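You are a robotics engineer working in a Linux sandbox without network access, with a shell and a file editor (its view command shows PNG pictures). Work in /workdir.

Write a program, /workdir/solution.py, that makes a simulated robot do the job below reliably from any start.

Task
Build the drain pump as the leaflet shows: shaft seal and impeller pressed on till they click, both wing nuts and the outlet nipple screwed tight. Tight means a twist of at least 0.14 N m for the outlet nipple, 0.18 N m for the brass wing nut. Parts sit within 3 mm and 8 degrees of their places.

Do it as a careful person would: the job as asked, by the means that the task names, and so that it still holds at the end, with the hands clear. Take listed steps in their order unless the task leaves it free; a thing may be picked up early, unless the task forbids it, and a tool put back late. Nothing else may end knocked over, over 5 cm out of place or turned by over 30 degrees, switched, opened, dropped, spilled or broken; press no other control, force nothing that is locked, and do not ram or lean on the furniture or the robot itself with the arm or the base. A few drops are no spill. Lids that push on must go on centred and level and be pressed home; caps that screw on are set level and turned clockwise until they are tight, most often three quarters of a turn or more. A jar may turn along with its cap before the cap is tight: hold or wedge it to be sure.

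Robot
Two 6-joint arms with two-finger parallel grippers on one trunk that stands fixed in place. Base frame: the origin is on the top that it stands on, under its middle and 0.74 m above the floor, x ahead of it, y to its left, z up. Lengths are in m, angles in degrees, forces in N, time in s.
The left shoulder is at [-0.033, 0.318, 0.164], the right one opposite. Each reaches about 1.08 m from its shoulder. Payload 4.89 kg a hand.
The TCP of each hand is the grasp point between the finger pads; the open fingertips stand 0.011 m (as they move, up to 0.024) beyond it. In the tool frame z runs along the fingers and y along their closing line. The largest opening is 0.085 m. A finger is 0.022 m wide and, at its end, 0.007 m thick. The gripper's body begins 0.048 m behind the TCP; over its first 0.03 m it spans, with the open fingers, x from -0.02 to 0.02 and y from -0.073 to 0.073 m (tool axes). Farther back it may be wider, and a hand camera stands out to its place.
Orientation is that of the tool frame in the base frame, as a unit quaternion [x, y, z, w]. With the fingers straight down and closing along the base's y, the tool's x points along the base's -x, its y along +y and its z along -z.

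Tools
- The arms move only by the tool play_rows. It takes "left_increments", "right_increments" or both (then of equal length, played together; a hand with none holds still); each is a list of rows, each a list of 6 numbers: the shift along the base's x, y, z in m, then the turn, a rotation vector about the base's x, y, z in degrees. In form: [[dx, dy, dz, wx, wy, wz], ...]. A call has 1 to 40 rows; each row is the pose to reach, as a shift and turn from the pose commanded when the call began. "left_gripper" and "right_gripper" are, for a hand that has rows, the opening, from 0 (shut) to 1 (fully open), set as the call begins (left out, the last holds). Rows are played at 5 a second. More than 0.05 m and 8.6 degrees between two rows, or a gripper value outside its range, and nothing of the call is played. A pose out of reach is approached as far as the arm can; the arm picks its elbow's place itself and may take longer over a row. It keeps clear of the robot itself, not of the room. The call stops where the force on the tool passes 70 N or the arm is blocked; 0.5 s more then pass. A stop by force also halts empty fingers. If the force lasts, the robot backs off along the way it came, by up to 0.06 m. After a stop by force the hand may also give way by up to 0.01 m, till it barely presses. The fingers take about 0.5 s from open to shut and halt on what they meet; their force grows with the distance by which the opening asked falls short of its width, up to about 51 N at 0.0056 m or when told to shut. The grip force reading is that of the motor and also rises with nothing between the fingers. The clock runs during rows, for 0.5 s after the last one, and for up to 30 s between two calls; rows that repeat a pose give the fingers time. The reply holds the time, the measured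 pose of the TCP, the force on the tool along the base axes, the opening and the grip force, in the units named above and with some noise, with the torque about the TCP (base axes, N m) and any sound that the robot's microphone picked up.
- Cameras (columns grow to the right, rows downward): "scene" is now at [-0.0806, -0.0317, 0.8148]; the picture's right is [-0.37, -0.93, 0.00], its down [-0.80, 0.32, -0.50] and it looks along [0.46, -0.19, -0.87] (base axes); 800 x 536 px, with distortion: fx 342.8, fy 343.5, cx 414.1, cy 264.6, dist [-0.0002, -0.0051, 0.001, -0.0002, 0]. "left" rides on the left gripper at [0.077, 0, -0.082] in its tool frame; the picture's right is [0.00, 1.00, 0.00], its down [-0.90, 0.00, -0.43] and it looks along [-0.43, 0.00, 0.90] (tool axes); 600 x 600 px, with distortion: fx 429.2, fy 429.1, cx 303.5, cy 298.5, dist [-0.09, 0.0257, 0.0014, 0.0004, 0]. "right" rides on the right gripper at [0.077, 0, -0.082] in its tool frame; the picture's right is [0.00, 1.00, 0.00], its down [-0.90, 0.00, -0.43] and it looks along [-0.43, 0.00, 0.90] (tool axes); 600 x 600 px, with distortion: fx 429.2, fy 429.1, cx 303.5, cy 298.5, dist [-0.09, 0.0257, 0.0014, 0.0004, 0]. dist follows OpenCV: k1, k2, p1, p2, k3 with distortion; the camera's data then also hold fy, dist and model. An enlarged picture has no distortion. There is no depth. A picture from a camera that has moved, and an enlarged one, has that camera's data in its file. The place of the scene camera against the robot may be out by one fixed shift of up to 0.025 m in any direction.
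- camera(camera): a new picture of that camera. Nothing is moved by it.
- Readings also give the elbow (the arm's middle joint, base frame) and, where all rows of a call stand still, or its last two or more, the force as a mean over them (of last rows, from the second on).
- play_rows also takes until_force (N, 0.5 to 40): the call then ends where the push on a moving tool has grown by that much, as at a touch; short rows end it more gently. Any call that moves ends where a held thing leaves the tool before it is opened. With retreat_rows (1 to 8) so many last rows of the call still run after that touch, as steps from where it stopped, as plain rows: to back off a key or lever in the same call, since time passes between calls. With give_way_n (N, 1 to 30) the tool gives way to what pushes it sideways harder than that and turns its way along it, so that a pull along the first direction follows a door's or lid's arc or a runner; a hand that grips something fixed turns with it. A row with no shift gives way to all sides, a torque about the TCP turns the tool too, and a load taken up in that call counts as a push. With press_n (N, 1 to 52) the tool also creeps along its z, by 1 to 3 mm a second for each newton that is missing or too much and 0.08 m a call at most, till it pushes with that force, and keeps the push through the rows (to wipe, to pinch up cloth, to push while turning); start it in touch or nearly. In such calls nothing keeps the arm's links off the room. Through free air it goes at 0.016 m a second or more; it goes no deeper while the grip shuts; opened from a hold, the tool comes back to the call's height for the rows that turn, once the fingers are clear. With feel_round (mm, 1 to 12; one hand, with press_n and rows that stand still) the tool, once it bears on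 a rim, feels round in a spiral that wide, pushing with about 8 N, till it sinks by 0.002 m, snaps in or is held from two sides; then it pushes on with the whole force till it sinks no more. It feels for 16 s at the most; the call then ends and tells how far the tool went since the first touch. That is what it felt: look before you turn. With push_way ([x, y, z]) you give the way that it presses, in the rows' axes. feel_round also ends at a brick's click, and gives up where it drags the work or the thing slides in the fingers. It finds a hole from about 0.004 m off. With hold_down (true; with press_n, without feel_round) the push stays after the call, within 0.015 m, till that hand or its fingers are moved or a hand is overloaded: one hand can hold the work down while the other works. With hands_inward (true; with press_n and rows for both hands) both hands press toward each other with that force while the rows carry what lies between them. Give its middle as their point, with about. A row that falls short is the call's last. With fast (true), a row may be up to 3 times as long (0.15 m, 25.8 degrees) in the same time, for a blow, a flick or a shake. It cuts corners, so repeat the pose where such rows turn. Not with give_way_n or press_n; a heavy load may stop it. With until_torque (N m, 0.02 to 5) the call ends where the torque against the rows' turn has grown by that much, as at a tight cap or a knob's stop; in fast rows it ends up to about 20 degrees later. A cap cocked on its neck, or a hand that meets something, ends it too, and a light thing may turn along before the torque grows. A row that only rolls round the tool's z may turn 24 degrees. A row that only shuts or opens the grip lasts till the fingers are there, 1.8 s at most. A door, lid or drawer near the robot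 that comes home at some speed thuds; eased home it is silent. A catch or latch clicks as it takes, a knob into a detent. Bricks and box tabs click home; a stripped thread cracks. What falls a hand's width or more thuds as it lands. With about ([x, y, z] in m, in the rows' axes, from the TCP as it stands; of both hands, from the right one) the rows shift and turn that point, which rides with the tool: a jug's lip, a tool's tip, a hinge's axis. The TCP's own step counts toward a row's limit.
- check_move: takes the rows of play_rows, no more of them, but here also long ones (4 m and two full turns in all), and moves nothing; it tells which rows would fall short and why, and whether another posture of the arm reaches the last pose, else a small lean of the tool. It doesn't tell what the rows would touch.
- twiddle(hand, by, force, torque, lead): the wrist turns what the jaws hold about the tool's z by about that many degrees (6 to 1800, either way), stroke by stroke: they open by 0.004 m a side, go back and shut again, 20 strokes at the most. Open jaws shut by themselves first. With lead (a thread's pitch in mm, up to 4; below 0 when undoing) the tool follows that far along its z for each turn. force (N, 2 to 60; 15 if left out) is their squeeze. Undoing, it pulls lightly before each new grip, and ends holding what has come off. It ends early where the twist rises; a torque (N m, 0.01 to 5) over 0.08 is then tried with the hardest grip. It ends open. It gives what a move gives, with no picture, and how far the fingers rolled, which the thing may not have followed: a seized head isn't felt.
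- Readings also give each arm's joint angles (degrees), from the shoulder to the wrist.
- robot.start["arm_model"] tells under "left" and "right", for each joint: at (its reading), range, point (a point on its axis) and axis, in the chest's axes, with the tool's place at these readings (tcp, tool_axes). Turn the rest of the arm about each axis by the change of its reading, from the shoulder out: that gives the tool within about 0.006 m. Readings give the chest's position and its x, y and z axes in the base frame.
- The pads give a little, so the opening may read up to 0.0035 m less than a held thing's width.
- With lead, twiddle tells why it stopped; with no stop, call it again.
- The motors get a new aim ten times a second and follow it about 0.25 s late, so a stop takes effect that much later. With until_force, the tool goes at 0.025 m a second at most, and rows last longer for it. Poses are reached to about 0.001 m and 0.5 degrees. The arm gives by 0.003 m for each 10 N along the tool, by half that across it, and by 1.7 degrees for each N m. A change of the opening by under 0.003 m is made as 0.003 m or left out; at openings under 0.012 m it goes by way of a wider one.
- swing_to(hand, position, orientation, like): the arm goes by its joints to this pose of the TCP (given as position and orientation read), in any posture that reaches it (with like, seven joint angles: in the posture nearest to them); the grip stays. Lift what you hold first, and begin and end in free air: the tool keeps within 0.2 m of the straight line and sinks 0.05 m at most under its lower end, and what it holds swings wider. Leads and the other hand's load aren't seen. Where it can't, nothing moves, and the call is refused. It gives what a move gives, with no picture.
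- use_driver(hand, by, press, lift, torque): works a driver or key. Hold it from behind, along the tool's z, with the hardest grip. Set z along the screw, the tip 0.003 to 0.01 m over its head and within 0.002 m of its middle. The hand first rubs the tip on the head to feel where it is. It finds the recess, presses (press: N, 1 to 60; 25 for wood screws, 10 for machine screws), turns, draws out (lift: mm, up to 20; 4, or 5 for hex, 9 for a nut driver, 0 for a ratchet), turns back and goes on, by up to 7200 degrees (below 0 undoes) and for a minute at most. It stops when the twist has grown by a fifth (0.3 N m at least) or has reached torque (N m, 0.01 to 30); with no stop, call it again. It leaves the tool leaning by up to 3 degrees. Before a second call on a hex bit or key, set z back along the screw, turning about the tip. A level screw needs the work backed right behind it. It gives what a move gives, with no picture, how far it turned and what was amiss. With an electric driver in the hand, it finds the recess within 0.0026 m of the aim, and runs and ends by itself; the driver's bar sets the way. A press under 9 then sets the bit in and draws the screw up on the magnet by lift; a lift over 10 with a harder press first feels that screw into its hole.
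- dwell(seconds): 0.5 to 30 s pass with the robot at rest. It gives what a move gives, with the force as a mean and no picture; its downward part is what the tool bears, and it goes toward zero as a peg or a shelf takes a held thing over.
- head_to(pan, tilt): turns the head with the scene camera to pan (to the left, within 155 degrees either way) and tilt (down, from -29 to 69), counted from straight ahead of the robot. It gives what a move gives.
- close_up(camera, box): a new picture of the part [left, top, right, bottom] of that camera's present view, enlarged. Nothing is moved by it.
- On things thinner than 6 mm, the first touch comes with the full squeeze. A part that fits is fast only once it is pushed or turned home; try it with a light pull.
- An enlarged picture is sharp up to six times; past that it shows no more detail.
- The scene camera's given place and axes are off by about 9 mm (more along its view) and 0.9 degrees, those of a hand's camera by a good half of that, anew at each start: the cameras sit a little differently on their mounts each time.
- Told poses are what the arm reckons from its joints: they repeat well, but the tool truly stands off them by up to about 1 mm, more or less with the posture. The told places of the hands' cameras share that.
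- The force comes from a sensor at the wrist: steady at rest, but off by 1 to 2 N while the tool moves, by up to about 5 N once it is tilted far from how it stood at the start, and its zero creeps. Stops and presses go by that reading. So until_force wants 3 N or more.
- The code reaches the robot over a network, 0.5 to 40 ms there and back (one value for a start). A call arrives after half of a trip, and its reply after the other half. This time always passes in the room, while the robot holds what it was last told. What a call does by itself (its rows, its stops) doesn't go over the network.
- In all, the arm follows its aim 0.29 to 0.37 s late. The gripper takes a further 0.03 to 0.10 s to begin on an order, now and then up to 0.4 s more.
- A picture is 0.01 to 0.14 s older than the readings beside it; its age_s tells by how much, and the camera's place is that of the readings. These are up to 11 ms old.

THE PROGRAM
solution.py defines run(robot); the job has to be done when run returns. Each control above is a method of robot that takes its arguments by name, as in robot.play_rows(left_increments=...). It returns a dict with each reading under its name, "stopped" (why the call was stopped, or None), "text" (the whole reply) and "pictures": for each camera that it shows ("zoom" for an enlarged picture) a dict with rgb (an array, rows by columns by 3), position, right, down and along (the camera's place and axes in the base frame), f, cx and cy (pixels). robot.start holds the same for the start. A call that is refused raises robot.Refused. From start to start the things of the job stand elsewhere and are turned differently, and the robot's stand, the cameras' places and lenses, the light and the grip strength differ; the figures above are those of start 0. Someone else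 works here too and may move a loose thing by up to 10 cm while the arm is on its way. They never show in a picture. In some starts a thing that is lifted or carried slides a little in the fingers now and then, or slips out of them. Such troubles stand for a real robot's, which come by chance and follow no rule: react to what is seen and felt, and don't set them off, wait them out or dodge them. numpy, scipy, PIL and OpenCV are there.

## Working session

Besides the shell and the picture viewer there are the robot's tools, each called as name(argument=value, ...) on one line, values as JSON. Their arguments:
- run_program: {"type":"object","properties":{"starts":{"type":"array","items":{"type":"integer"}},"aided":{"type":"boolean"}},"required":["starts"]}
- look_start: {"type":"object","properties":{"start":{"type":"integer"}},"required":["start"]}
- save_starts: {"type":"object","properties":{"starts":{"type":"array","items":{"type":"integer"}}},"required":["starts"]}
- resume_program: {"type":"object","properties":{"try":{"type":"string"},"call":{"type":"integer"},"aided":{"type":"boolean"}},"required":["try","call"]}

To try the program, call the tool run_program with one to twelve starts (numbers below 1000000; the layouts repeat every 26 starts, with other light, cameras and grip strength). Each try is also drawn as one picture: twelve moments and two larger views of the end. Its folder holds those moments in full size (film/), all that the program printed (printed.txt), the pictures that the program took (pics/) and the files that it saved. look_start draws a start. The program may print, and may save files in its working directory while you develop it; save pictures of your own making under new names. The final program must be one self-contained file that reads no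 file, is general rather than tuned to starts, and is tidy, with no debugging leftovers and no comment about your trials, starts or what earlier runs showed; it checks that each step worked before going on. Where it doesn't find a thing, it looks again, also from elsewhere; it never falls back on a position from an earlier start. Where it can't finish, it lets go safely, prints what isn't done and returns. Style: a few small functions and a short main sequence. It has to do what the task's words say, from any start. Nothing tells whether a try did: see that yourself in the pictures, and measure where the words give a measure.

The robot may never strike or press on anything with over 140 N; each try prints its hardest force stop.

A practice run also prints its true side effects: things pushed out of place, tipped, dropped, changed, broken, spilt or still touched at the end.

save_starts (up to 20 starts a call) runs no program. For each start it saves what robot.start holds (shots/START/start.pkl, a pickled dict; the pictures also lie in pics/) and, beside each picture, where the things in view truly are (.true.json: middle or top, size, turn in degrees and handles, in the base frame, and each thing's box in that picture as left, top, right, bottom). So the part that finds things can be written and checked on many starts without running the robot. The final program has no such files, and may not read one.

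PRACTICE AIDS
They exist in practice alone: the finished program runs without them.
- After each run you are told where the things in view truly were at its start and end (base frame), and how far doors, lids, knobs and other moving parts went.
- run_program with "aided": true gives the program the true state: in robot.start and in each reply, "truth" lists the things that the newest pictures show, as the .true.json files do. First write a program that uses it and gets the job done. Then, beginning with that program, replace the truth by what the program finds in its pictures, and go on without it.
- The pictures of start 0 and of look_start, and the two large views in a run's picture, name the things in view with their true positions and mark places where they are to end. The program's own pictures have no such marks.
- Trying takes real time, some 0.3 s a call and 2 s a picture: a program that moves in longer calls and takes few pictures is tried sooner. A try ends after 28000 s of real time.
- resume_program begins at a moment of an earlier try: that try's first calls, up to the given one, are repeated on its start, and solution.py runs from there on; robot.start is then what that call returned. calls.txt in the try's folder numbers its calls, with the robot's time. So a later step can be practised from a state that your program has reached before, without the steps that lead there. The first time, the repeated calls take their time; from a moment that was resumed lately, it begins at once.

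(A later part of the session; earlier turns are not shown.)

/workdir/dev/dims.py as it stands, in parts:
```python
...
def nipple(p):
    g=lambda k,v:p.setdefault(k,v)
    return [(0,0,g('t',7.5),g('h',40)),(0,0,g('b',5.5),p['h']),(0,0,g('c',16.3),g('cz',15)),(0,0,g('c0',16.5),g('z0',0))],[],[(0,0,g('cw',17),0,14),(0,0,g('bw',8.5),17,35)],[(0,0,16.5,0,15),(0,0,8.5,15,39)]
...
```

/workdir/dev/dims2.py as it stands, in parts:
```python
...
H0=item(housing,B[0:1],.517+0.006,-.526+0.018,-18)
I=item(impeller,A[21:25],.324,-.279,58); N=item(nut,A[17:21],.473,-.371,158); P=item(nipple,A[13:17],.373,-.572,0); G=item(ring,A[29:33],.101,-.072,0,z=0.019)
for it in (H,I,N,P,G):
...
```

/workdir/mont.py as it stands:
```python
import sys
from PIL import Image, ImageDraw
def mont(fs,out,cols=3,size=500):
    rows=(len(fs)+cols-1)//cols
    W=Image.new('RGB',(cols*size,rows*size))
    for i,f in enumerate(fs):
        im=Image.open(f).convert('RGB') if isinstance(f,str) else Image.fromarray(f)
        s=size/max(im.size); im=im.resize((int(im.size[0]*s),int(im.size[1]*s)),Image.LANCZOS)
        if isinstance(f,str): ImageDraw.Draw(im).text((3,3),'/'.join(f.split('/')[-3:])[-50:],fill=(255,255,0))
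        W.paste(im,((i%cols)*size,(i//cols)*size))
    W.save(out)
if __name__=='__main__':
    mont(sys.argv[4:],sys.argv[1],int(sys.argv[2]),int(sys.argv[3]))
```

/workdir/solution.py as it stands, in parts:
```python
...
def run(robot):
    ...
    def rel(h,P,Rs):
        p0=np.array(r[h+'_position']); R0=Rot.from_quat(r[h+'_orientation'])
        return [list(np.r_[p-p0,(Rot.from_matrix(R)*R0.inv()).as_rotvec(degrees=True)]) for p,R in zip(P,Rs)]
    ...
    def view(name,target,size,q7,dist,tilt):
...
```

View /workdir/v/a.png

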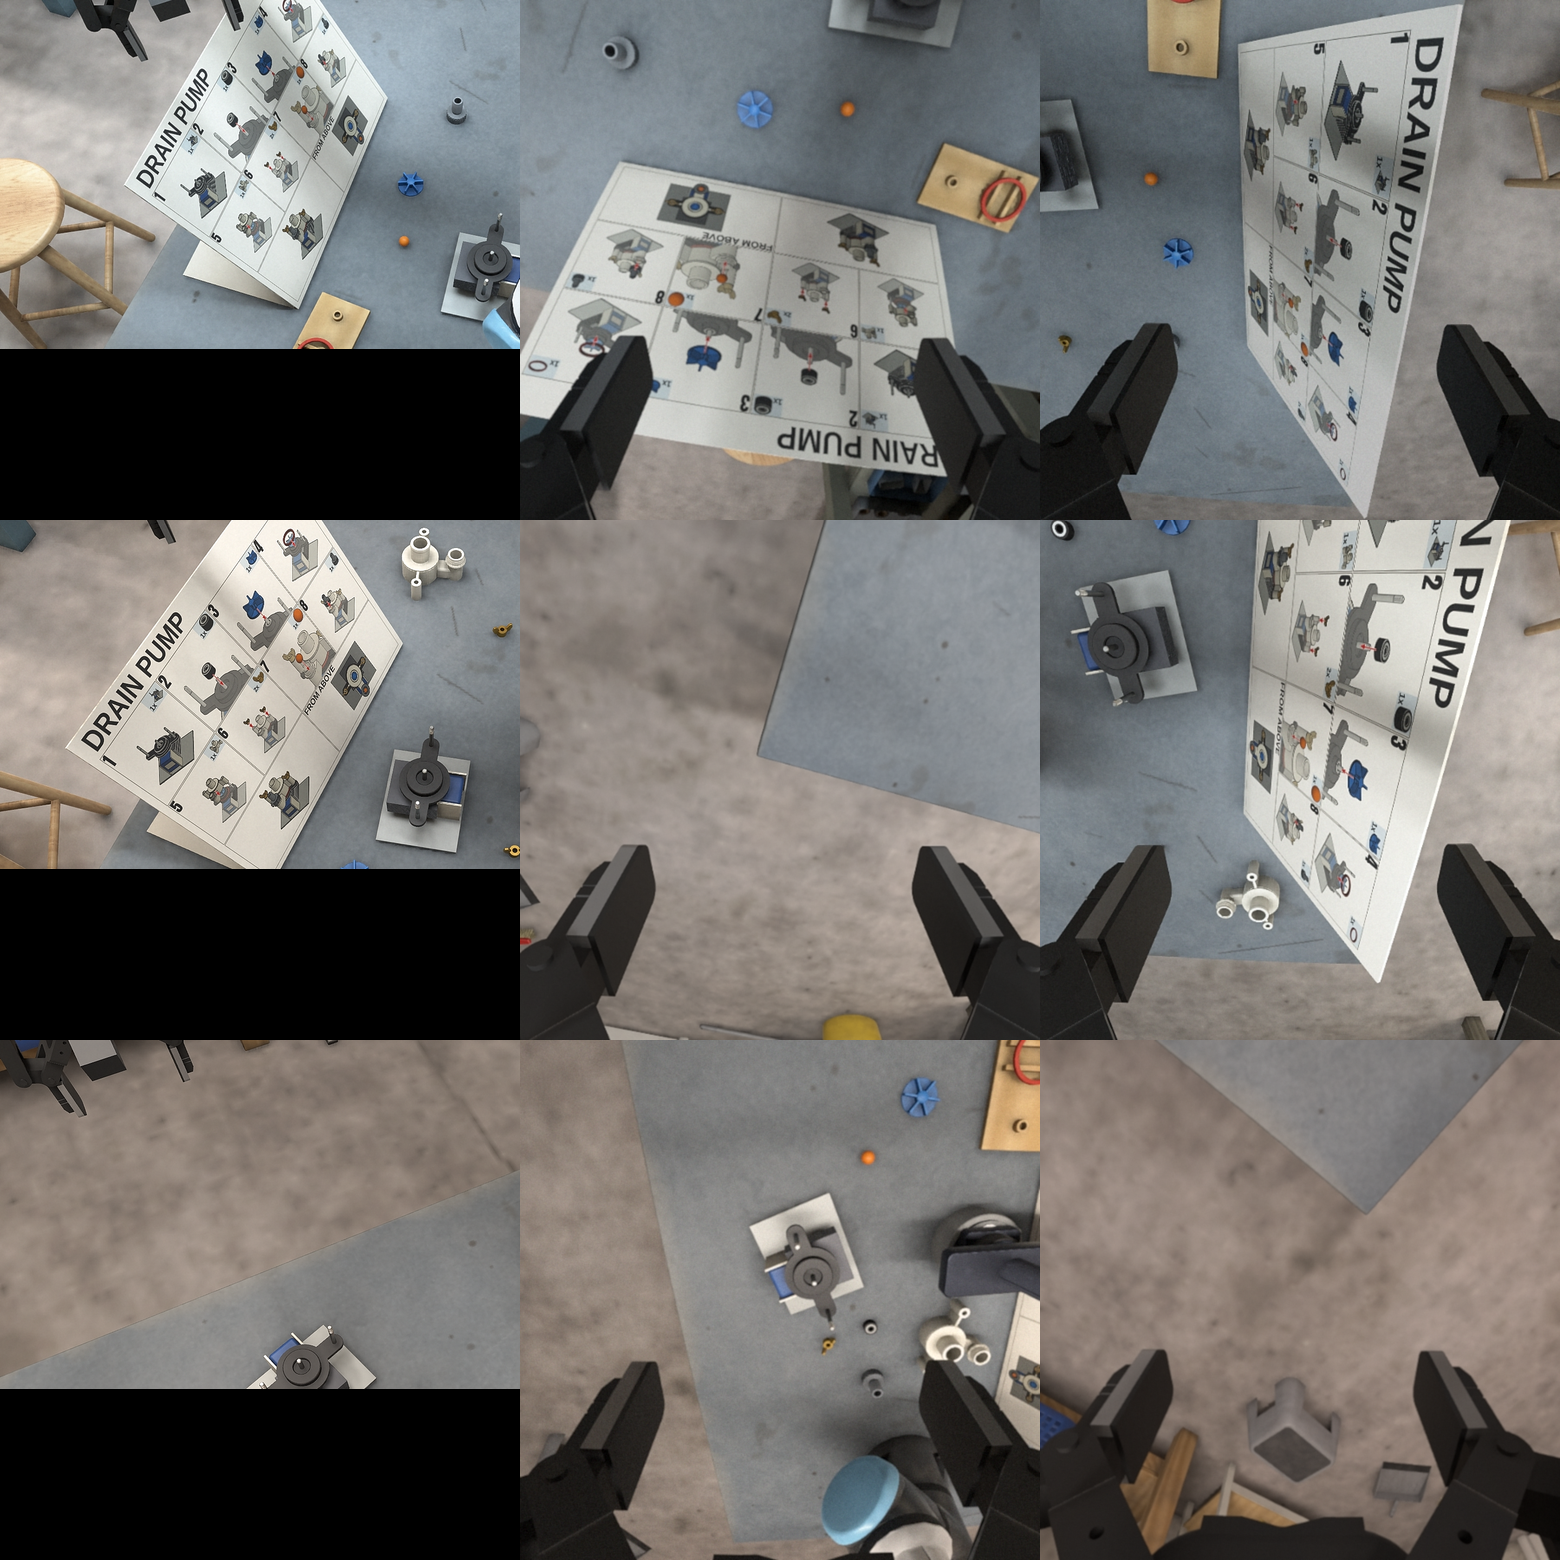

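```bash
mkdir -p /workdir/src && cd /workdir/src && cat > a_geo.py <<'E'
"""Builds the drain pump from its leaflet: seal, impeller, ring, housing, wing nuts, ball, nipple."""
import itertools

import cv2
import numpy as np
from scipy.ndimage import gaussian_filter1d
from scipy.spatial.transform import Rotation

MM = 0.001
UP = np.array([0.0, 0.0, 1.0])
inv = np.linalg.inv
norm = np.linalg.norm


class Trouble(Exception):
    """A step did not go as it should."""


# ---------------------------------------------------------------- poses (4 x 4 matrices)

def frame(shift=(0, 0, 0), turn=(0, 0, 0)):
    """The pose with this shift (m) and this rotation vector (degrees)."""
    pose = np.eye(4)
    pose[:3, :3] = Rotation.from_rotvec(turn, degrees=True).as_matrix()
    pose[:3, 3] = shift
    return pose


def rise(height):
    return frame((0, 0, height))


def spin(degrees):
    return frame(turn=(0, 0, degrees))


def carry(pose, points):
    return points @ pose[:3, :3].T + pose[:3, 3]


def heading(pose):
    return np.degrees(np.arctan2(pose[1, 0], pose[0, 0]))


def lean(pose):
    return np.degrees(np.arccos(min(pose[2, 2], 1.0)))


def upright(pose):
    return frame(pose[:3, 3], (0, 0, heading(pose)))


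def apart(a, b):
    """The distance between two poses, seen from above."""
    return norm(a[:2, 3] - b[:2, 3])


def difference(start, goal):
    """The row (shift and rotation vector in base axes) that leads from one pose to others."""
    turn = Rotation.from_matrix(goal[..., :3, :3] @ start[:3, :3].T).as_rotvec(degrees=True)
    return np.concatenate([goal[..., :3, 3] - start[:3, 3], turn], -1)


def displaced(pose, row):
    moved = frame(turn=row[3:]) @ pose
    moved[:3, 3] = pose[:3, 3] + row[:3]
    return moved


def dot(a, b):
    return (a * b).sum(-1)


DOWN = frame(turn=(180, 0, 0))

E
cat > b_shapes.py <<'E'
# ---------------------------------------------------------------- shapes of the things

def post(r, z0, z1, x=0, y=0):
    return x, y, 0, 0, r, z0, z1


def block(x0, x1, y0, y1, z0, z1):
    return (x0 + x1) / 2, (y0 + y1) / 2, (x1 - x0) / 2, (y1 - y0) / 2, 0, z0, z1


def rim(r, z, x=0, y=0, arc=(0, 360)):
    """Points on a level circle, each with its tangent."""
    count = int(np.clip(2 * r, 16, 48) * (arc[1] - arc[0]) / 360)
    a = np.radians(np.linspace(*arc, count, endpoint=False))
    return np.c_[x + r * np.cos(a), y + r * np.sin(a), z + 0 * a, -np.sin(a), np.cos(a), 0 * a]


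def line(*corners):
    """Points on a chain of straight edges, each with its tangent."""
    parts = []
    for a, b in zip(np.array(corners[:-1], float), np.array(corners[1:], float)):
        points = np.linspace(a, b, int(np.clip(norm(b - a) / 2, 3, 14)) + 2)[1:-1]
        parts.append(np.c_[points, 0 * points + (b - a) / norm(b - a)])
    return np.vstack(parts)


def rectangle(x0, x1, y0, y1, z):
    return line((x0, y0, z), (x1, y0, z), (x1, y1, z), (x0, y1, z), (x0, y0, z))


def hidden(solids, points, eye):
    """Which points have one of the upright solids between them and the eye."""
    way = (eye - points) / norm(eye - points, axis=1, keepdims=True) + 1e-9
    covered, skin = np.zeros(len(points), bool), 0.4 * MM
    for x, y, half_x, half_y, r, z0, z1 in solids:
        offset = points - (x, y, (z0 + z1) / 2)
        half = np.array([half_x + r, half_y + r, (z1 - z0) / 2]) - skin
        ends = np.stack([(-half - offset) / way, (half - offset) / way])
        near, far = np.maximum(ends.min(0).max(1), 0), ends.max(0).min(1)
        if r:
            flat = dot(way[:, :2], way[:, :2])
            middle = -dot(offset[:, :2], way[:, :2]) / flat
            chord = np.sqrt(np.maximum(middle ** 2 - (dot(offset[:, :2], offset[:, :2]) - (r - skin) ** 2) / flat, 0))
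            near, far = np.maximum(near, middle - chord), np.minimum(far, middle + chord)
        covered |= far > near
    return covered


class Shape:
    """Edges, round walls and solids of a thing, given in mm from the middle of its foot."""

    def __init__(self, edges=(), walls=(), solids=()):
        self.edges = np.vstack([np.zeros((0, 6)), *edges]) * [MM, MM, MM, 1, 1, 1]
        self.walls = np.reshape(walls, (-1, 7)) * MM
        self.solids = np.reshape(solids, (-1, 7)) * MM

    def plus(self, other, place):
        """This shape with another one that stands on it, unturned, at a place."""
        x, y, z = place
        both = Shape()
        both.edges = np.vstack([self.edges, other.edges + (x, y, z, 0, 0, 0)])
        both.walls = np.vstack([self.walls, other.walls + (x, y, 0, 0, 0, z, z)])
        both.solids = np.vstack([self.solids, other.solids + (x, y, 0, 0, 0, z, z)])
        return both

    def outline(self, eye):
        """The edge points and tangents that an eye at this place of the shape's frame sees."""
        edges = [self.edges]
        for x, y, _, _, r, z0, z1 in self.walls:
            bearing = np.arctan2(eye[1] - y, eye[0] - x)
            spread = np.arccos(min(r / np.hypot(eye[0] - x, eye[1] - y), 1))
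            for a in (bearing - spread, bearing + spread):
                edges.append([(x + r * np.cos(a), y + r * np.sin(a), z, 0, 0, 1) for z in np.linspace(z0, z1, 10)[1:-1]])
        edges = np.vstack(edges)
        edges = edges[~hidden(self.solids, edges[:, :3], eye)]
        return edges[:, :3], edges[:, 3:]


SIDES = (-1, 1)
STUD, OUTLET = 52.4, -56.5
MOTOR = Shape(
    [rim(2.1, 93.7), rim(23.7, 74.2), rim(11.4, 74.2), rim(23.7, 65.4), rectangle(-70, 70, -55, 55, 6),
     line((32, -22, 49.4), (32, 45, 49.4), (-32, 45, 49.4), (-32, -22, 49.4))]
    + [rim(33.2, z, arc=arc) for z in (59.6, 65.4) for arc in ((20, 160), (200, 340))]
    + [rim(2, 111, s * STUD) for s in SIDES]
    + [rim(11, 65.4, s * STUD, arc=(90 - 90 * s - 90, 90 - 90 * s + 90)) for s in SIDES]
    + [line((s * 32, t * 11, 65.4), (s * STUD, t * 11, 65.4)) for s in SIDES for t in SIDES]
    + [line((s * 21.1, -24, 55.5), (s * 21.1, -52.4, 55.5), (s * 24.2, -52.4, 55.5), (s * 24.2, -24, 55.5))
       for s in SIDES],
    [post(2.95, 75, 93), post(2.9, 66, 99, -STUD), post(2.9, 66, 99, STUD)],
    [block(-70, 70, -55, 55, 0, 6), block(-32, 32, -22, 45, 6, 49.4), block(-24.2, 24.2, -52.4, -22, 6, 55.5),
     post(25, 49, 60), post(33.2, 59.6, 65.4), block(-62, 62, -11, 11, 59.6, 65.4), post(23.7, 65.4, 74.2),
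     post(2.9, 74, 93.7), post(2.9, 65, 111, -STUD), post(2.9, 65, 111, STUD)])
SEAL = Shape([rim(10, 0)] + [rim(r, 12) for r in (10, 7.58, 4.97, 3.46)], [post(10, 0, 12)], [post(10, 0, 12)])
IMPELLER = Shape(
    [rim(21.2, 0), rim(21.2, 2.7), rim(6.55, 13.15)]
    + [line(*carry(spin(a), np.array([(7, s * 1.2, 12.9), (20.9, s * 1.2, 12.9)])))
       for a in range(0, 360, 60) for s in SIDES],
    [], [post(21.2, 0, 2.7), post(6.55, 0, 13.15)])
RING = Shape([rim(29.3, 4), rim(24.3, 4)], [], [])
HOUSING = Shape(
    [rim(29.4, 0), rim(29.4, 31.2), rim(15.1, 57.5), rim(10.85, 57.5),
     rim(12.5, 42, y=OUTLET), rim(9.05, 42, y=OUTLET), rim(16.2, 31.2, y=OUTLET)]
    + [rim(r, z, s * STUD) for r, z in ((8.15, 0), (8.15, 31.2), (3.3, 31.2)) for s in SIDES],
    [post(29.4, 2, 31), post(14.5, 32, 50), post(12.5, 4, 28, y=OUTLET)] + [post(8.15, 2, 31, s * STUD) for s in SIDES],
    [post(29.4, 0, 31.2), post(14.5, 31, 57.5), post(12.5, 0, 42, y=OUTLET), post(16.2, 29, 31.2, y=OUTLET),
     block(-46, 46, -1, 1, 0, 27.6), block(-10, 10, -47, -23, 2, 22)] + [post(8.15, 0, 31.2, s * STUD) for s in SIDES])
NUT = Shape(
    [rim(7.35, 0), rim(3.47, 10), rim(7.35, 10, arc=(20, 160)), rim(7.35, 10, arc=(200, 340))]
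    + [line((s * 6, t * 1.4, 10), (s * 10.2, t * 1.4, 18.1), (s * 14.2, t * 1.4, 18.1)) for s in SIDES for t in SIDES],
    [post(7.35, 0, 10)], [post(7.35, 0, 10), block(-15.5, -8.5, -1.4, 1.4, 6, 17), block(8.5, 15.5, -1.4, 1.4, 6, 17)])
BALL = Shape([rim(8, 8)], [], [post(5.6, 2.4, 13.6)])
NIPPLE = Shape([rim(16.9, 0), rim(16.8, 13.8), rim(8.19, 39.9), rim(5.94, 39.9)],
               [post(17, 0, 13.8), post(9.3, 17, 35)], [post(16.8, 0, 13.8), post(8.5, 13, 39.5)])


class Thing:
    def __init__(self, name, shape, pose):
        self.name, self.shape, self.pose = name, shape, pose

E
cat > c_see.py <<'E'
# ---------------------------------------------------------------- measuring in pictures

def fingertips(width):
    """How far the fingertips stand beyond the TCP at this opening."""
    return min(np.sqrt(0.0571 ** 2 - (width / 2 - 0.005) ** 2) - 0.032, 0.024)


class View:
    """An undistorted picture; mount is the small error of its camera's told place (a row)."""

    def __init__(self, picture, mount, tool=None, width=0.0):
        self.rgb, self.f = picture['rgb'], picture['f']
        self.centre = np.array([picture['cx'], picture['cy']])
        axes = np.transpose([picture['right'], picture['down'], picture['along']])
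        self.told = frame(picture['position'], Rotation.from_matrix(axes).as_rotvec(degrees=True))
        self.mount, self.tool, self.width = mount, tool, width
        self.tones = np.sqrt(cv2.GaussianBlur(self.rgb.astype(np.float32), (0, 0), 1.0) + 4)

    @property
    def camera(self):
        return self.told @ frame(self.mount[:3], self.mount[3:])

    def project(self, points):
        local = carry(inv(self.camera), points)
        return self.f * local[..., :2] / np.maximum(local[..., 2:], MM) + self.centre

    def shows(self, points):
        """Which points lie in the picture and not behind the fingers."""
        pixels = self.project(points)
        inside = ((pixels > 4) & (pixels < np.array(self.rgb.shape[1::-1]) - 5)).all(1)
        if self.tool is None:
            return inside
        gap, tip = self.width / 2 / MM - 1, fingertips(self.width) / MM + 2
        fingers = [block(-x, x, *sorted((s * gap, s * (gap + thick))), -80, tip - back)
                   for x, thick, back in ((13, 11, 0), (15, 22, 22), (21, 45, 40)) for s in SIDES]
        to_tool = inv(self.tool)
        return inside & ~hidden(np.array(fingers) * MM, carry(to_tool, points), (to_tool @ self.camera)[:3, 3])

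    def outline(self, thing):
        """A thing's visible edge points: in its own frame, as pixels, and their normals in the picture."""
        points, tangents = thing.shape.outline((inv(thing.pose) @ self.camera)[:3, 3])
        shown = self.shows(carry(thing.pose, points))
        points, tangents = points[shown], tangents[shown]
        pixels = self.project(carry(thing.pose, points))
        along = self.project(carry(thing.pose, points + 0.1 * MM * tangents)) - pixels
        return points, pixels, along[:, ::-1] * (1, -1) / (norm(along, axis=1, keepdims=True) + 1e-9)

    def edges_near(self, pixels, normals, reach):
        """For each pixel, how far along its normal the likeliest edge lies, and how strong that is."""
        steps = np.linspace(-reach, reach, 41)
        step, profile = steps[1] - steps[0], 0
        for aside in (-2, 0, 2):
            at = (pixels + aside * normals[:, ::-1] * (1, -1))[:, None] + steps[:, None] * normals[:, None]
            profile += cv2.remap(self.tones, at.astype(np.float32), None, cv2.INTER_CUBIC,
                                 borderMode=cv2.BORDER_REPLICATE) / 3
        slope = norm(gaussian_filter1d(profile, max(0.7, 0.7 / step), axis=1, order=1, mode='nearest'), axis=2) / step
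        peaks = (slope[:, 1:-1] >= slope[:, :-2]) & (slope[:, 1:-1] > slope[:, 2:])
        best = (peaks * np.sqrt(slope[:, 1:-1]) * np.exp(-(steps[1:-1] / reach) ** 2)).argmax(1)
        rows = np.arange(len(best))
        a, b, c = (slope[rows, best + k] for k in range(3))
        between = np.clip(0.5 * (a - c) / np.minimum(a - 2 * b + c, -1e-9), -1, 1)
        return steps[best + 1] + step * between, b * peaks[rows, best]


def edge_equations(view, thing, reach):
    """How far (m) the picture's edges lie from the model's, and how that changes with its pose and the mount."""
    points, pixels, normals = view.outline(thing)
    if len(points) < 8:
        return np.zeros(0), np.zeros((0, 12)), np.zeros(0), 1.0
    camera, world = view.camera, carry(thing.pose, points)
    local = carry(inv(camera), world)
    pixel = local[:, 2].mean() / view.f
    offsets, strength = view.edges_near(pixels, normals, max(reach / pixel, 2.5))
    across = np.c_[normals, -dot(normals, local[:, :2]) / local[:, 2]] * (local[:, 2].mean() / local[:, 2:])
    in_base = across @ camera[:3, :3].T
    slopes = np.c_[in_base, np.radians(np.cross(world - thing.pose[:3, 3], in_base)),
                   -across, -np.radians(np.cross(local, across))]
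    return offsets * pixel, slopes, np.clip(strength / 0.4, 0, 1) * (strength > 0.08), pixel


STANDING = (0.02, 0.02, 0, 0, 0, 20)
FIXED = (0,) * 6


def fit(views, thing, reaches, freedom=STANDING, mount_freedom=FIXED):
    """Moves a thing (and the views' mount) till its edges match the pictures; gives the share that do."""
    spread, moved, share = np.r_[freedom, mount_freedom], np.zeros(12), 0.0
    for reach in np.array(reaches) * MM:
        equations = [edge_equations(view, thing, reach) for view in views]
        gaps, slopes, weights = (np.concatenate(part) for part in list(zip(*equations))[:3])
        if len(gaps) == 0:
            return 0.0
        scale = max(reach / 3, 0.8 * max(e[3] for e in equations))
        slopes, step = slopes * spread, np.zeros(12)
        for _ in range(10):
            trust = (weights / (1 + ((gaps - slopes @ step) / scale) ** 2)) ** 2 / (3 * scale) ** 2
            step = np.linalg.solve(slopes.T * trust @ slopes + np.eye(12), slopes.T * trust @ gaps - moved)
        moved += step
        thing.pose = displaced(thing.pose, (step * spread)[:6])
        views[0].mount += (step * spread)[6:]
        share = np.mean(weights * (abs(gaps - slopes @ step) < 1.5 * scale))
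    return share


def directions(tones, blur):
    """The edge direction at each pixel as a doubled angle, of length up to 1."""
    tones = cv2.GaussianBlur(tones, (0, 0), blur)
    slope = cv2.Sobel(tones, cv2.CV_32F, 1, 0) + 1j * cv2.Sobel(tones, cv2.CV_32F, 0, 1)
    return (slope ** 2).sum(2) / ((abs(slope) ** 2).sum(2) + 4 / blur ** 2)


def slide(view, thing, reach, turns=(0,)):
    """Shifts a thing over the table, by up to reach, and turns it to where its outline fits the picture best."""
    field, start, best = directions(view.tones, 2.0), thing.pose, -1.0
    grid = np.arange(-reach, reach, 2.5 * norm(start[:3, 3] - view.camera[:3, 3]) / view.f)
    shifts = np.array(list(itertools.product(grid, grid, [0])))
    middle = start[:3, 3] + UP * thing.shape.edges[:, 2].mean()
    moves = view.project(middle + shifts) - view.project(middle)
    for turn in turns:
        trial = Thing(thing.name, thing.shape, start @ spin(turn))
        _, pixels, normals = view.outline(trial)
        if len(pixels) < 8:
            continue
        at = np.clip(pixels[::2] + moves[:, None] + 0.5, 0, np.array(field.shape[::-1]) - 1).astype(int)
        scores = (field[at[..., 1], at[..., 0]] @ (normals[::2] @ (1, -1j)) ** 2).real / at.shape[1]
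        if scores.max() > best:
            best, thing.pose = scores.max(), frame(shifts[scores.argmax()]) @ trial.pose
    return best

E
cat > d_kin.py <<'E'
# ---------------------------------------------------------------- the arms' geometry

UPPER, FORE, OFFSET, WRIST, FLANGE = 0.425, 0.392, 0.134, 0.1, 0.242
LIMITS = np.array([[-168, 168], [-92, 109], [12, 162], [-63, 270], [-167, 167], [-173, 173]])
HANDED = {'left': -1.0, 'right': 1.0}
SHOULDER = {'left': np.array([0.06, 0.42, 0.164]), 'right': np.array([0.06, -0.42, 0.164])}
CAMERA = np.array([0.077, 0, -0.082])
SIGHT = np.array([-0.43, 0, 0.903])
OPEN = 0.085


def links(hand, joints):
    """For rows of joint angles: the directions and joints of the arm, and the tool's pose."""
    q, s = np.radians(np.atleast_2d(joints)).T[:, :, None], HANDED[hand]
    out = np.c_[np.cos(q[0]), s * np.sin(q[0]), 0 * q[0]]
    side, pitch = s * np.cross(UP, out), q[1] + q[2] - q[3]
    upper, fore, link, ahead = (np.sin(a) * out + np.cos(a) * UP
                                for a in (q[1], q[1] + q[2], pitch + np.pi / 2, pitch + np.pi))
    z = np.cos(q[4]) * side + np.sin(q[4]) * ahead
    x = np.cos(q[5]) * link + s * np.sin(q[5]) * np.cross(z, link)
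    elbow = SHOULDER[hand] + UPPER * upper
    wrist = elbow + FORE * fore
    tool = np.tile(np.eye(4), (len(z), 1, 1))
    tool[:, :3] = np.stack([-x, -np.cross(z, x), z, wrist + OFFSET * side + WRIST * link + FLANGE * z], 2)
    return side, upper, link, elbow, wrist, tool


def joints_for(hand, tools):
    """The joint angles, elbow up and ahead, for tool poses; NaN where there are none."""
    tools, s = np.reshape(tools, (-1, 4, 4)), HANDED[hand]
    x, z = tools[:, :3, 0], tools[:, :3, 2]
    centre = tools[:, :3, 3] - FLANGE * z - SHOULDER[hand]
    with np.errstate(invalid='ignore'):
        turn = np.arctan2(centre[:, 1], centre[:, 0]) - s * np.arcsin(OFFSET / norm(centre[:, :2], axis=1))
        out = np.c_[np.cos(turn), np.sin(turn), 0 * turn]
        bend = np.arccos(dot(z, s * np.cross(UP, out)))
        pitch = np.arctan2(-dot(z, out), -z[:, 2])
        link = np.cos(pitch)[:, None] * out - np.sin(pitch)[:, None] * UP
        ahead, above = dot(centre - WRIST * link, out), (centre - WRIST * link)[:, 2]
        elbow = np.arccos((ahead ** 2 + above ** 2 - UPPER ** 2 - FORE ** 2) / (2 * UPPER * FORE))
    shoulder = np.arctan2(ahead, above) - np.arctan2(FORE * np.sin(elbow), UPPER + FORE * np.cos(elbow))
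    roll = np.arctan2(-s * dot(x, np.cross(z, link)), -dot(x, link))
    joints = np.degrees(np.c_[s * turn, shoulder, elbow, shoulder + elbow - pitch, bend, roll])
    joints[:, 0] = (joints[:, 0] + 180) % 360 - 180
    joints[~((joints > LIMITS[:, 0]) & (joints < LIMITS[:, 1])).all(1)] = np.nan
    return joints

E
cat > e_arm.py <<'E'
# ---------------------------------------------------------------- driving an arm

class Arm:
    def __init__(self, robot, hand):
        self.robot, self.hand, self.reply = robot, hand, robot.start
        self.mount = np.zeros(6)

    def reading(self, name):
        return np.array(self.reply[f'{self.hand}_{name}'])

    @property
    def pose(self):
        return frame(self.reading('position'), Rotation.from_quat(self.reading('orientation')).as_rotvec(degrees=True))

    @property
    def joints(self):
        return np.delete(self.reading('joint angles'), 2)

    @property
    def width(self):
        return float(self.reading('width'))

    def play(self, rows, width=None, **options):
        """Plays rows; tells why they were stopped, if they were."""
        options[f'{self.hand}_increments'] = np.asarray(rows, float).tolist()
        if width is not None:
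            options[f'{self.hand}_gripper'] = float(np.clip(width / OPEN, 0, 1))
        self.reply = self.robot.play_rows(**options)
        return self.reply['stopped']

    def grip(self, width):
        self.play(np.zeros((3, 6)), width)

    def line(self, goal, step=0.02, **options):
        """Goes straight to a pose in rows of the given length."""
        row = difference(self.pose, goal)
        count = min(int(max(norm(row[:3]) / step, norm(row[3:]) / 7)) + 1, 38)
        return self.play(np.minimum(np.arange(1, count + 2) / count, 1)[:, None] * row, **options)

    def settle(self, goal, step=0.02):
        """Goes straight to a pose and takes up what is left of the way."""
        for _ in range(3):
            if self.line(goal, step):
                raise Trouble(f'the {self.hand} hand met something')
            if norm(difference(self.pose, goal) / np.repeat([0.15 * MM, 0.2], 3)) < 1:
                break

    def follow(self, path, width=None):
        """Goes through rows of joint angles that lie close together."""
        tools = links(self.hand, path)[-1]
        steps = np.array([difference(a, b) for a, b in zip(tools, tools[1:])])
        effort = np.max([norm(steps[:, :3], axis=1) / 0.035, norm(steps[:, 3:], axis=1) / 6.5,
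                         abs(np.diff(path, axis=0))[:, :3].max(1) / 5], 0)
        rows = tools[np.r_[np.flatnonzero(np.diff(np.floor(np.r_[0, np.cumsum(effort)]))) + 1, -1, -1]]
        for chunk in np.array_split(rows, len(rows) // 24 + 1):
            if self.play(difference(self.pose, chunk), width):
                raise Trouble(f'the {self.hand} arm was stopped on its way')

    def look(self, point=None, radius=None):
        """A view from the hand's camera, enlarged to a radius round a point if one is given."""
        box = np.array([0, 0, 600, 600])
        if point is not None:
            offset = carry(inv(self.pose), point) - CAMERA
            depth = offset @ SIGHT
            pixel = 300 + 429 * np.array([offset[1], offset @ np.cross(SIGHT, (0, 1, 0))]) / depth
            half = np.clip(429 * radius / depth, 55, 300)
            middle = np.clip(pixel, half, 600 - half)
            box = np.r_[middle - half, middle + half]
        self.reply = self.robot.close_up(camera=self.hand, box=[int(b) for b in box])
        return View(self.reply['pictures']['zoom'], self.mount, self.pose, self.width)

E
cat > x_dbg.py <<'E'
import pickle
LOG=[]
def overlay(view,*things,name=None):
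    im=np.clip((view.rgb/255.)**0.7*255,0,255).astype(np.uint8).copy()
    for t in things:
        for u in view.outline(t)[1]: cv2.circle(im,(int(u[0]*8),int(u[1]*8)),8,(255,0,255),-1,cv2.LINE_AA,3)
    if name: cv2.imwrite(name+'.jpg',im[...,::-1])
    return im
def P(pose): return '(%.1f %.1f %.1f | %.1f lean %.1f)'%(*(pose[:3,3]*1000),heading(pose),min(lean(pose),180-lean(pose)))
E
cat > x_exp.py <<'E'
SH={'motor':MOTOR,'shaft seal':SEAL,'impeller':IMPELLER,'ring':RING,'housing':HOUSING,'nut':NUT,'ball':BALL,'nipple':NIPPLE}
def true(arm,name,k=0):
    t=[t for t in arm.reply['truth'] if t['name'].endswith(name)][k]
    pose=frame((t['centre'][0],t['centre'][1],t['foot_top_z'][0]),(0,0,t['yaw']))
    if name=='housing': pose=pose@frame((0,0.0215,0))
    return Thing(name,SH[name],pose)
def tell(arm,name):
    for t in arm.reply.get('truth',[]):
        if t['name'].endswith(name): print('   truth',t['name'],t['centre'],t['foot_top_z'],t['yaw'],t['tilt'])
def say(arm,tag):
    r=arm.reply; s=r['text']; i=s.lower().find('sound')
    print('%-9s t=%.0f %s w=%.1f g=%.0f F=%s T=%s %s %s'%(tag,r['clock'],P(arm.pose),arm.width*1000,arm.reading('grip_force'),arm.reading('wrist_force'),arm.reading('ft_torque'),r['stopped'] or '',s[i:i+90].split('\n')[0] if i>=0 else ''))
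def goto(arm,goal,width=None,z=0.2):
    def lifted(p,zz):
        o=p.copy(); o[2,3]=max(zz,p[2,3]); return o
    q=[arm.joints]
    if apart(arm.pose,goal)>0.02 or z!=0.2:
        for p in (lifted(arm.pose,z),lifted(goal,z)): q.append(joints_for(arm.hand,p)[0])
    q.append(joints_for(arm.hand,goal)[0]); q=[a for a in q if np.isfinite(a).all()] if np.isfinite(q[-1]).all() else 1/0
    arm.follow(np.vstack([np.linspace(a,b,int(abs(b-a).max()*2)+2) for a,b in zip(q,q[1:])]),width)
def with_roll(arm,pos,roll,turns=None):
    best=None
    for a in (turns if turns is not None else range(0,360,5)):
        p=pos@spin(a)@DOWN; q=joints_for(arm.hand,p)[0]
        if np.isfinite(q).all() and (best is None or abs(q[5]-roll)<best[0]): best=(abs(q[5]-roll),p)
    return best[1]
def centred(tool,point,dist):
    o=tool.copy(); o[:3,3]=point-tool[:3,:3]@(CAMERA+SIGHT*dist); return o
def calibrate(arm,thing):
    mid=thing.pose[:3,3]+UP*0.06; views=[]
    for roll,dist in ((-150,0.26),(-60,0.2),(30,0.26),(120,0.2)):
        goto(arm,centred(with_roll(arm,thing.pose,roll),mid,dist),OPEN,z=0.15)
        views.append(arm.look(mid,0.1))
    pts=[]
    for v in views:
        t=Thing('m',thing.shape,thing.pose); s=slide(v,t,0.016); fit([v],t,(3,2,2)); pts.append(v.project(carry(t.pose,thing.shape.edges[::8,:3])))
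    from scipy.optimize import least_squares
    def res(x):
        arm.mount[:]=x[:6]; pose=displaced(thing.pose,np.r_[x[6:8],0,0,0,x[8]])
        return np.r_[np.concatenate([(v.project(carry(pose,thing.shape.edges[::8,:3]))-p).ravel()/20 for v,p in zip(views,pts)]),x[:3]/.006,x[3:6]/.6]
    x=least_squares(res,np.zeros(9),x_scale=[.001]*3+[.3]*3+[.001,.001,1]).x; res(x); thing.pose=displaced(thing.pose,np.r_[x[6:8],0,0,0,x[8]])
    print('coarse',x.round(4))
    s=fit(views,thing,(4,3,2,1.5,1,1,.7,.5,.5),STANDING,(.01,.01,.01,1,1,1)); print('mount',arm.mount.round(4),s,P(thing.pose))
    overlay(views[1],thing,name='cal')
    return views
def measure(arm,thing,radius,tag,z=0.01,freedom=STANDING,turns=(0,),reach=0.004):
    v=arm.look(thing.pose[:3,3]+UP*z,radius)
    if reach: slide(v,thing,reach,turns)
    s=fit([v],thing,(1.5,1,1,.7,.5,.4),freedom); print('  seen',tag,P(thing.pose),'share %.2f'%s); overlay(v,thing,name=tag); return v
def pick(arm,name,tipz,width,turns=None,roll=0,k=0,squeeze=None,radius=0.03,thing=None):
    t=thing or true(arm,name,k)
    for _ in range(2):
        g=with_roll(arm,t.pose@rise(tipz+fingertips(width)),roll,turns)
        goto(arm,rise(0.07)@g,min(width+0.025,OPEN)); arm.look()
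        c=[true(arm,name,j) for j in range(sum(x['name'].endswith(name) for x in arm.reply['truth']))]
        t2=min(c,key=lambda a:apart(a.pose,t.pose))
        if apart(t2.pose,t.pose)<0.01: break
        t=t2; print('moved')
    measure(arm,t,radius,name.split()[-1]+'_table')
    g=with_roll(arm,t.pose@rise(tipz+fingertips(width)),arm.joints[5],turns)
    arm.settle(rise(0.01)@g); arm.settle(g,0.004); say(arm,'down')
    arm.grip(0 if squeeze is None else width-squeeze); say(arm,'grip')
    held=inv(arm.pose)@t.pose
    arm.line(rise(0.06)@g,0.01); say(arm,'lift')
    t.pose=arm.pose@held; print('  expect',P(t.pose))
    measure(arm,t,radius,name.split()[-1]+'_held',freedom=(.003,.003,.002,3,3,5),reach=0); tell(arm,name)
    return t,inv(arm.pose)@t.pose
def run(robot):
    R,L=Arm(robot,'right'),Arm(robot,'left')
    T={n:true(R,n) for n in ('motor','shaft seal','impeller','ring','housing','ball','nipple')}
    up=L.pose; up[2,3]=0.39; L.line(up); goto(L,with_roll(L,frame((0.45,0.35,0.39)),0),z=0.39)
    motor=T['motor']; calibrate(R,motor)
    seal,held=pick(R,'shaft seal',0.0065,0.02,thing=T['shaft seal'],radius=0.025)
    def at(z,roll=0,turns=None):
        return min((motor.pose@rise(z)@spin(a)@inv(held) for a in (turns or range(0,360,5))),key=lambda p:abs(np.nan_to_num(joints_for('right',p)[0,5],nan=999)-roll))
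    goto(R,at(0.14)); measure(R,motor,0.08,'motor_seal',z=0.07,reach=0)
    R.settle(at(0.096)); say(R,'above')
    measure(R,motor,0.07,'motor_seal2',z=0.07,reach=0); seal.pose=R.pose@held; measure(R,seal,0.025,'seal_held2',freedom=(.003,.003,.002,3,3,5),reach=0)
    for z in (0.090,0.084,0.078,0.075,0.073,0.071,0.069):
        R.line(at(z),0.001,until_force=8); say(R,'z%.0f'%((R.pose@held)[2,3]*1000))
    R.look(motor.pose[:3,3]+UP*0.08,0.03); tell(R,'shaft seal')
    pickle.dump((R.mount,motor.pose,held),open('state.pkl','wb'))
E
cat a_geo.py b_shapes.py c_see.py d_kin.py e_arm.py x_dbg.py x_exp.py > ../solution.py; cd ..; python3 -c "
import solution as s, numpy as np, pickle
r=pickle.load(open('shots/7/start.pkl','rb'))
class R: start=r
a=s.Arm(R,'right'); print(s.links('right',a.joints)[-1].round(3),a.pose.round(3),s.joints_for('right',a.pose),a.joints)
a=s.Arm(R,'left'); print(s.links('left',a.joints)[-1].round(3),s.joints_for('left',a.pose),a.joints)
A=pickle.load(open('runs/010_start7/views.pkl','rb'))
m=np.zeros(6); V=[s.View(v[1],m) for v in A[:7]]
t=s.Thing('m',s.MOTOR,s.frame((.347,-.416,0),(0,0,39)))
import time; t0=time.time()
print(s.fit(V,t,(6,5,4,3,2,1.5,1,1,.7,.5,.5),s.STANDING,(.01,.01,.01,1,1,1)),m,s.P(t.pose),time.time()-t0)
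"
```

```text
[[[-1.    -0.002 -0.001  0.389]
  [-0.002  1.    -0.002 -0.45 ]
  [ 0.001 -0.002 -1.     0.317]
  [ 0.     0.     0.     1.   ]]] [[-1.    -0.002  0.002  0.389]
 [-0.002  1.    -0.002 -0.449]
 [-0.002 -0.002 -1.     0.318]
 [ 0.     0.     0.     1.   ]] [[-28.9860308  -26.57668078 114.3202051   87.89933704  90.04455103
  -29.1006829 ]] [-29.  -26.5 114.3  87.8  90.1 -29.1]
[[[-1.     0.     0.     0.471]
  [-0.     1.    -0.    -0.06 ]
  [-0.    -0.    -1.     0.286]
  [ 0.     0.     0.     1.   ]]] [[37.25615234 17.49373402 78.60452588 96.0982599  90.         37.25615234]] [37.2 17.5 78.6 96.1 90.  37.2]
0.2630338691698286 [-1.99256516e-04  3.84951047e-03 -1.60310481e-03 -1.29565801e-02
 -3.06047025e-01  1.98506459e-01] (345.2 -414.9 0.0 | 38.6 lean 0.0) 0.5232284069061279
```

run_program(starts=[7], aided=true)

```text
start 7: the program crashed; ended at 10 s after 4 calls; force stops 0; side effects: none; picture: runs/012_start7/film.png
truly, at the start (base frame, m): drain pump motor middle [0.347, -0.416, 0.056], turned 39.0 degrees; sealing ring middle [0.101, -0.072, 0.022], turned -54.0 degrees; pump housing middle [0.517, -0.526, 0.029], turned -18.0 degrees; check ball middle [0.221, -0.182, 0.008], turned 40.0 degrees; shaft seal middle [0.182, 0.022, 0.006], turned -175.0 degrees; impeller middle [0.324, -0.279, 0.007], turned 58.0 degrees; brass wing nut middle [0.473, -0.371, 0.009], turned 158.0 degrees; brass wing nut middle [0.405, -0.65, 0.009], turned 130.0 degrees; outlet nipple middle [0.373, -0.572, 0.02], turned -144.0 degrees; leaflet middle [0.478, -0.132, 0.133], turned -41.0 degrees
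truly, at the end (base frame, m): drain pump motor middle [0.347, -0.416, 0.056], turned 39.0 degrees; sealing ring middle [0.101, -0.072, 0.022], turned -54.0 degrees; pump housing middle [0.517, -0.526, 0.029], turned -18.0 degrees; check ball middle [0.221, -0.182, 0.008], turned 40.0 degrees; shaft seal middle [0.182, 0.022, 0.006], turned -175.0 degrees; impeller middle [0.324, -0.279, 0.007], turned 58.0 degrees; brass wing nut middle [0.473, -0.371, 0.009], turned 158.0 degrees; brass wing nut middle [0.405, -0.65, 0.009], turned 130.0 degrees; outlet nipple middle [0.373, -0.572, 0.02], turned -144.0 degrees; leaflet middle [0.478, -0.132, 0.133], turned -41.0 degrees
Traceback (most recent call last):
  File "solution.py", line 523, in run
    motor=T['motor']; calibrate(R,motor)
                      ~~~~~~~~~^^^^^^^^^
  File "solution.py", line 484, in calibrate
    views.append(arm.look(mid,0.1))
                 ~~~~~~~~^^^^^^^^^
  File "solution.py", line 441, in look
    return View(self.reply['pictures']['zoom'], self.mount, self.pose, self.width)
                                                            ^^^^^^^^^
  File "solution.py", line 384, in pose
    return frame(self.reading('position'), Rotation.from_quat(self.reading('orientation')).as_rotvec(degrees=True))
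                 ~~~~~~~~~~~~^^^^^^^^^^^^
  File "solution.py", line 380, in reading
    return np.array(self.reply[f'{self.hand}_{name}'])
                    ~~~~~~~~~~^^^^^^^^^^^^^^^^^^^^^^^
KeyError: 'right_position'
```

```bash
cd /workdir/src && python3 - <<'E'
s=open('e_arm.py').read()
s=s.replace("""        self.reply = self.robot.close_up(camera=self.hand, box=[int(b) for b in box])
        return View(self.reply['pictures']['zoom'], self.mount, self.pose, self.width)""","""        picture = self.robot.close_up(camera=self.hand, box=[int(b) for b in box])['pictures']['zoom']
        return View(picture, self.mount, self.pose, self.width)""")
open('e_arm.py','w').write(s)
s=open('x_exp.py').read()
s=s.replace("arm.reply['truth']","arm.robot.truth").replace("arm.reply.get('truth',[])","arm.robot.truth")
s=s.replace("def run(robot):\n","def run(robot):\n    robot=Spy(robot)\n")
open('x_exp.py','w').write(s)
open('x_dbg.py','a').write('''
class Spy:
    def __init__(s,r): s.r=r; s.start=r.start; s.Refused=r.Refused; s.truth=r.start.get('truth',[]); s.n=0
    def __getattr__(s,k):
        def f(**a):
            o=getattr(s.r,k)(**a); s.n+=1
            if o.get('pictures') and 'truth' in o: s.truth=o['truth']
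            return o
        return f
''')
E
cat > mk.sh <<'E'
cd /workdir/src; cat a_geo.py b_shapes.py c_see.py d_kin.py e_arm.py x_dbg.py x_exp.py $1 > ../solution.py
E
sh mk.sh
```

```text
(no output)
```

run_program(starts=[7], aided=true)

```text
start 7: the program ran to its end; ended at 65 s after 38 calls; force stops 0; side effects: pump seal is still touched; picture: runs/013_start7/film.png
truly, at the start (base frame, m): drain pump motor middle [0.347, -0.416, 0.056], turned 39.0 degrees; sealing ring middle [0.101, -0.072, 0.022], turned -54.0 degrees; pump housing middle [0.517, -0.526, 0.029], turned -18.0 degrees; check ball middle [0.221, -0.182, 0.008], turned 40.0 degrees; shaft seal middle [0.182, 0.022, 0.006], turned -175.0 degrees; impeller middle [0.324, -0.279, 0.007], turned 58.0 degrees; brass wing nut middle [0.473, -0.371, 0.009], turned 158.0 degrees; brass wing nut middle [0.405, -0.65, 0.009], turned 130.0 degrees; outlet nipple middle [0.373, -0.572, 0.02], turned -144.0 degrees; leaflet middle [0.478, -0.132, 0.133], turned -41.0 degrees
truly, at the end (base frame, m): drain pump motor middle [0.347, -0.416, 0.056], turned 39.0 degrees; sealing ring middle [0.101, -0.072, 0.022], turned -54.0 degrees; pump housing middle [0.517, -0.526, 0.029], turned -18.0 degrees; check ball middle [0.221, -0.182, 0.008], turned 40.0 degrees; shaft seal middle [0.347, -0.417, 0.078], turned 98.0 degrees; impeller middle [0.324, -0.279, 0.007], turned 58.0 degrees; brass wing nut middle [0.473, -0.371, 0.009], turned 158.0 degrees; brass wing nut middle [0.405, -0.65, 0.009], turned 130.0 degrees; outlet nipple middle [0.373, -0.572, 0.02], turned -144.0 degrees; leaflet middle [0.478, -0.132, 0.133], turned -41.0 degrees; small parts board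 middle [0.118, -0.096, 0.01], turned -54.0 degrees
coarse [-2.100e-03  7.400e-03  3.600e-03 -4.413e-01 -5.738e-01  5.820e-02
  9.000e-04 -3.000e-04 -1.490e-01]
mount [-0.0037  0.0055 -0.0117 -0.7496 -0.0732 -0.0599] 0.914019084489055 (348.1 -416.4 0.0 | 39.1 lean 0.0)
  seen seal_table (181.7 23.0 0.0 | -175.0 lean 0.0) share 0.92
down      t=39 (182.5 23.5 30.9 | -120.0 lean 0.3) w=45.1 g=0 F=[ 0.  -0.1 -0.2] T=[0.03 0.02 0.  ]  
grip      t=40 (182.4 23.5 31.1 | -120.0 lean 0.3) w=16.6 g=40 F=[-0.6 -0.5  0.7] T=[ 0.01 -0.03  0.  ]  
lift      t=42 (181.3 22.9 89.8 | -120.0 lean 0.3) w=16.6 g=40 F=[ 0.  -0.6 -0.4] T=[ 0.09  0.   -0.01]  
  expect (180.6 22.4 58.7 | -175.0 lean 0.0)
  seen seal_held (180.4 22.9 58.4 | -175.0 lean 0.3) share 0.39
   truth shaft seal [0.181, 0.022, 0.065] [0.059, 0.071] -176.0 1
  seen motor_seal (347.7 -416.2 0.0 | 39.1 lean 0.0) share 0.89
above     t=51 (347.9 -417.1 127.3 | 154.2 lean 0.7) w=16.6 g=40 F=[ 0.7 -0.4  0.4] T=[0.06 0.1  0.01]  
  seen motor_seal2 (347.8 -416.2 0.0 | 39.1 lean 0.0) share 0.82
  seen seal_held2 (348.4 -416.3 95.8 | 99.2 lean 0.4) share 0.45
z92       t=54 (348.6 -416.6 123.3 | 154.2 lean 0.4) w=16.6 g=40 F=[0.4 1.5 3.5] T=[0.09 0.06 0.02]  
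z84       t=56 (347.8 -416.7 115.1 | 154.2 lean 0.7) w=19.5 g=40 F=[5.1 1.5 2.9] T=[ 0.11 -0.02  0.01]  
z77       t=58 (348.2 -416.8 108.5 | 153.8 lean 0.2) w=19.5 g=40 F=[1.8 3.2 2.3] T=[0.13 0.01 0.01]  
z77       t=60 (347.9 -416.9 108.1 | 154.3 lean 0.8) w=19.5 g=40 F=[5.8 4.9 4.1] T=[ 0.2  -0.07  0.  ]  
z74       t=61 (347.9 -416.7 105.0 | 153.8 lean 0.3) w=19.5 g=40 F=[5.5 5.3 6.3] T=[ 0.24 -0.07  0.01]  
z73       t=63 (347.8 -416.7 104.9 | 154.2 lean 0.7) w=19.5 g=40 F=[ 1.  -0.1  0.9] T=[0.09 0.03 0.01] stopped in row 4 (right hand): the force on the tool changed by as much as was asked; the commanded pose now lies on the row's line, as far along as the tool got 
z72       t=64 (347.9 -416.8 103.2 | 154.2 lean 0.7) w=19.5 g=39 F=[ 0.5 -0.3  1.7] T=[0.05 0.06 0.02] stopped in row 6 (right hand): the force on the tool changed by as much as was asked; the commanded pose now lies on the row's line, as far along as the tool got 
   truth shaft seal [0.347, -0.417, 0.078] [0.072, 0.084] 98.0 1
```

```bash
cd /workdir; cut -c1-200 runs/013_start7/calls.txt | sed -n 14,40p; ls runs/013_start7; python3 mont.py v/a.png 3 480 runs/013_start7/{cal,seal_table,seal_held,motor_seal,motor_seal2,seal_held2}.jpg
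```

```text
14 31.3 s close_up
15 33.1 s play_rows
16 34.1 s play_rows
17 35.2 s play_rows
18 36.6 s play_rows
19 37.7 s play_rows
20 38.7 s play_rows
21 40.2 s play_rows
22 42.3 s play_rows
23 42.3 s close_up
24 47.6 s play_rows
25 47.6 s close_up
26 49.2 s play_rows
27 50.2 s play_rows
28 51.3 s play_rows
29 51.3 s close_up
30 51.4 s close_up
31 53.5 s play_rows
32 56.0 s play_rows
33 58.1 s play_rows
34 59.5 s play_rows
35 61.2 s play_rows
36 62.6 s play_rows
37 64.5 s play_rows
38 64.5 s close_up
cal.jpg
calls.txt
film
film.png
motor_seal.jpg
motor_seal2.jpg
pics
printed.txt
seal_held.jpg
seal_held2.jpg
seal_table.jpg
solution.py
state.pkl
```

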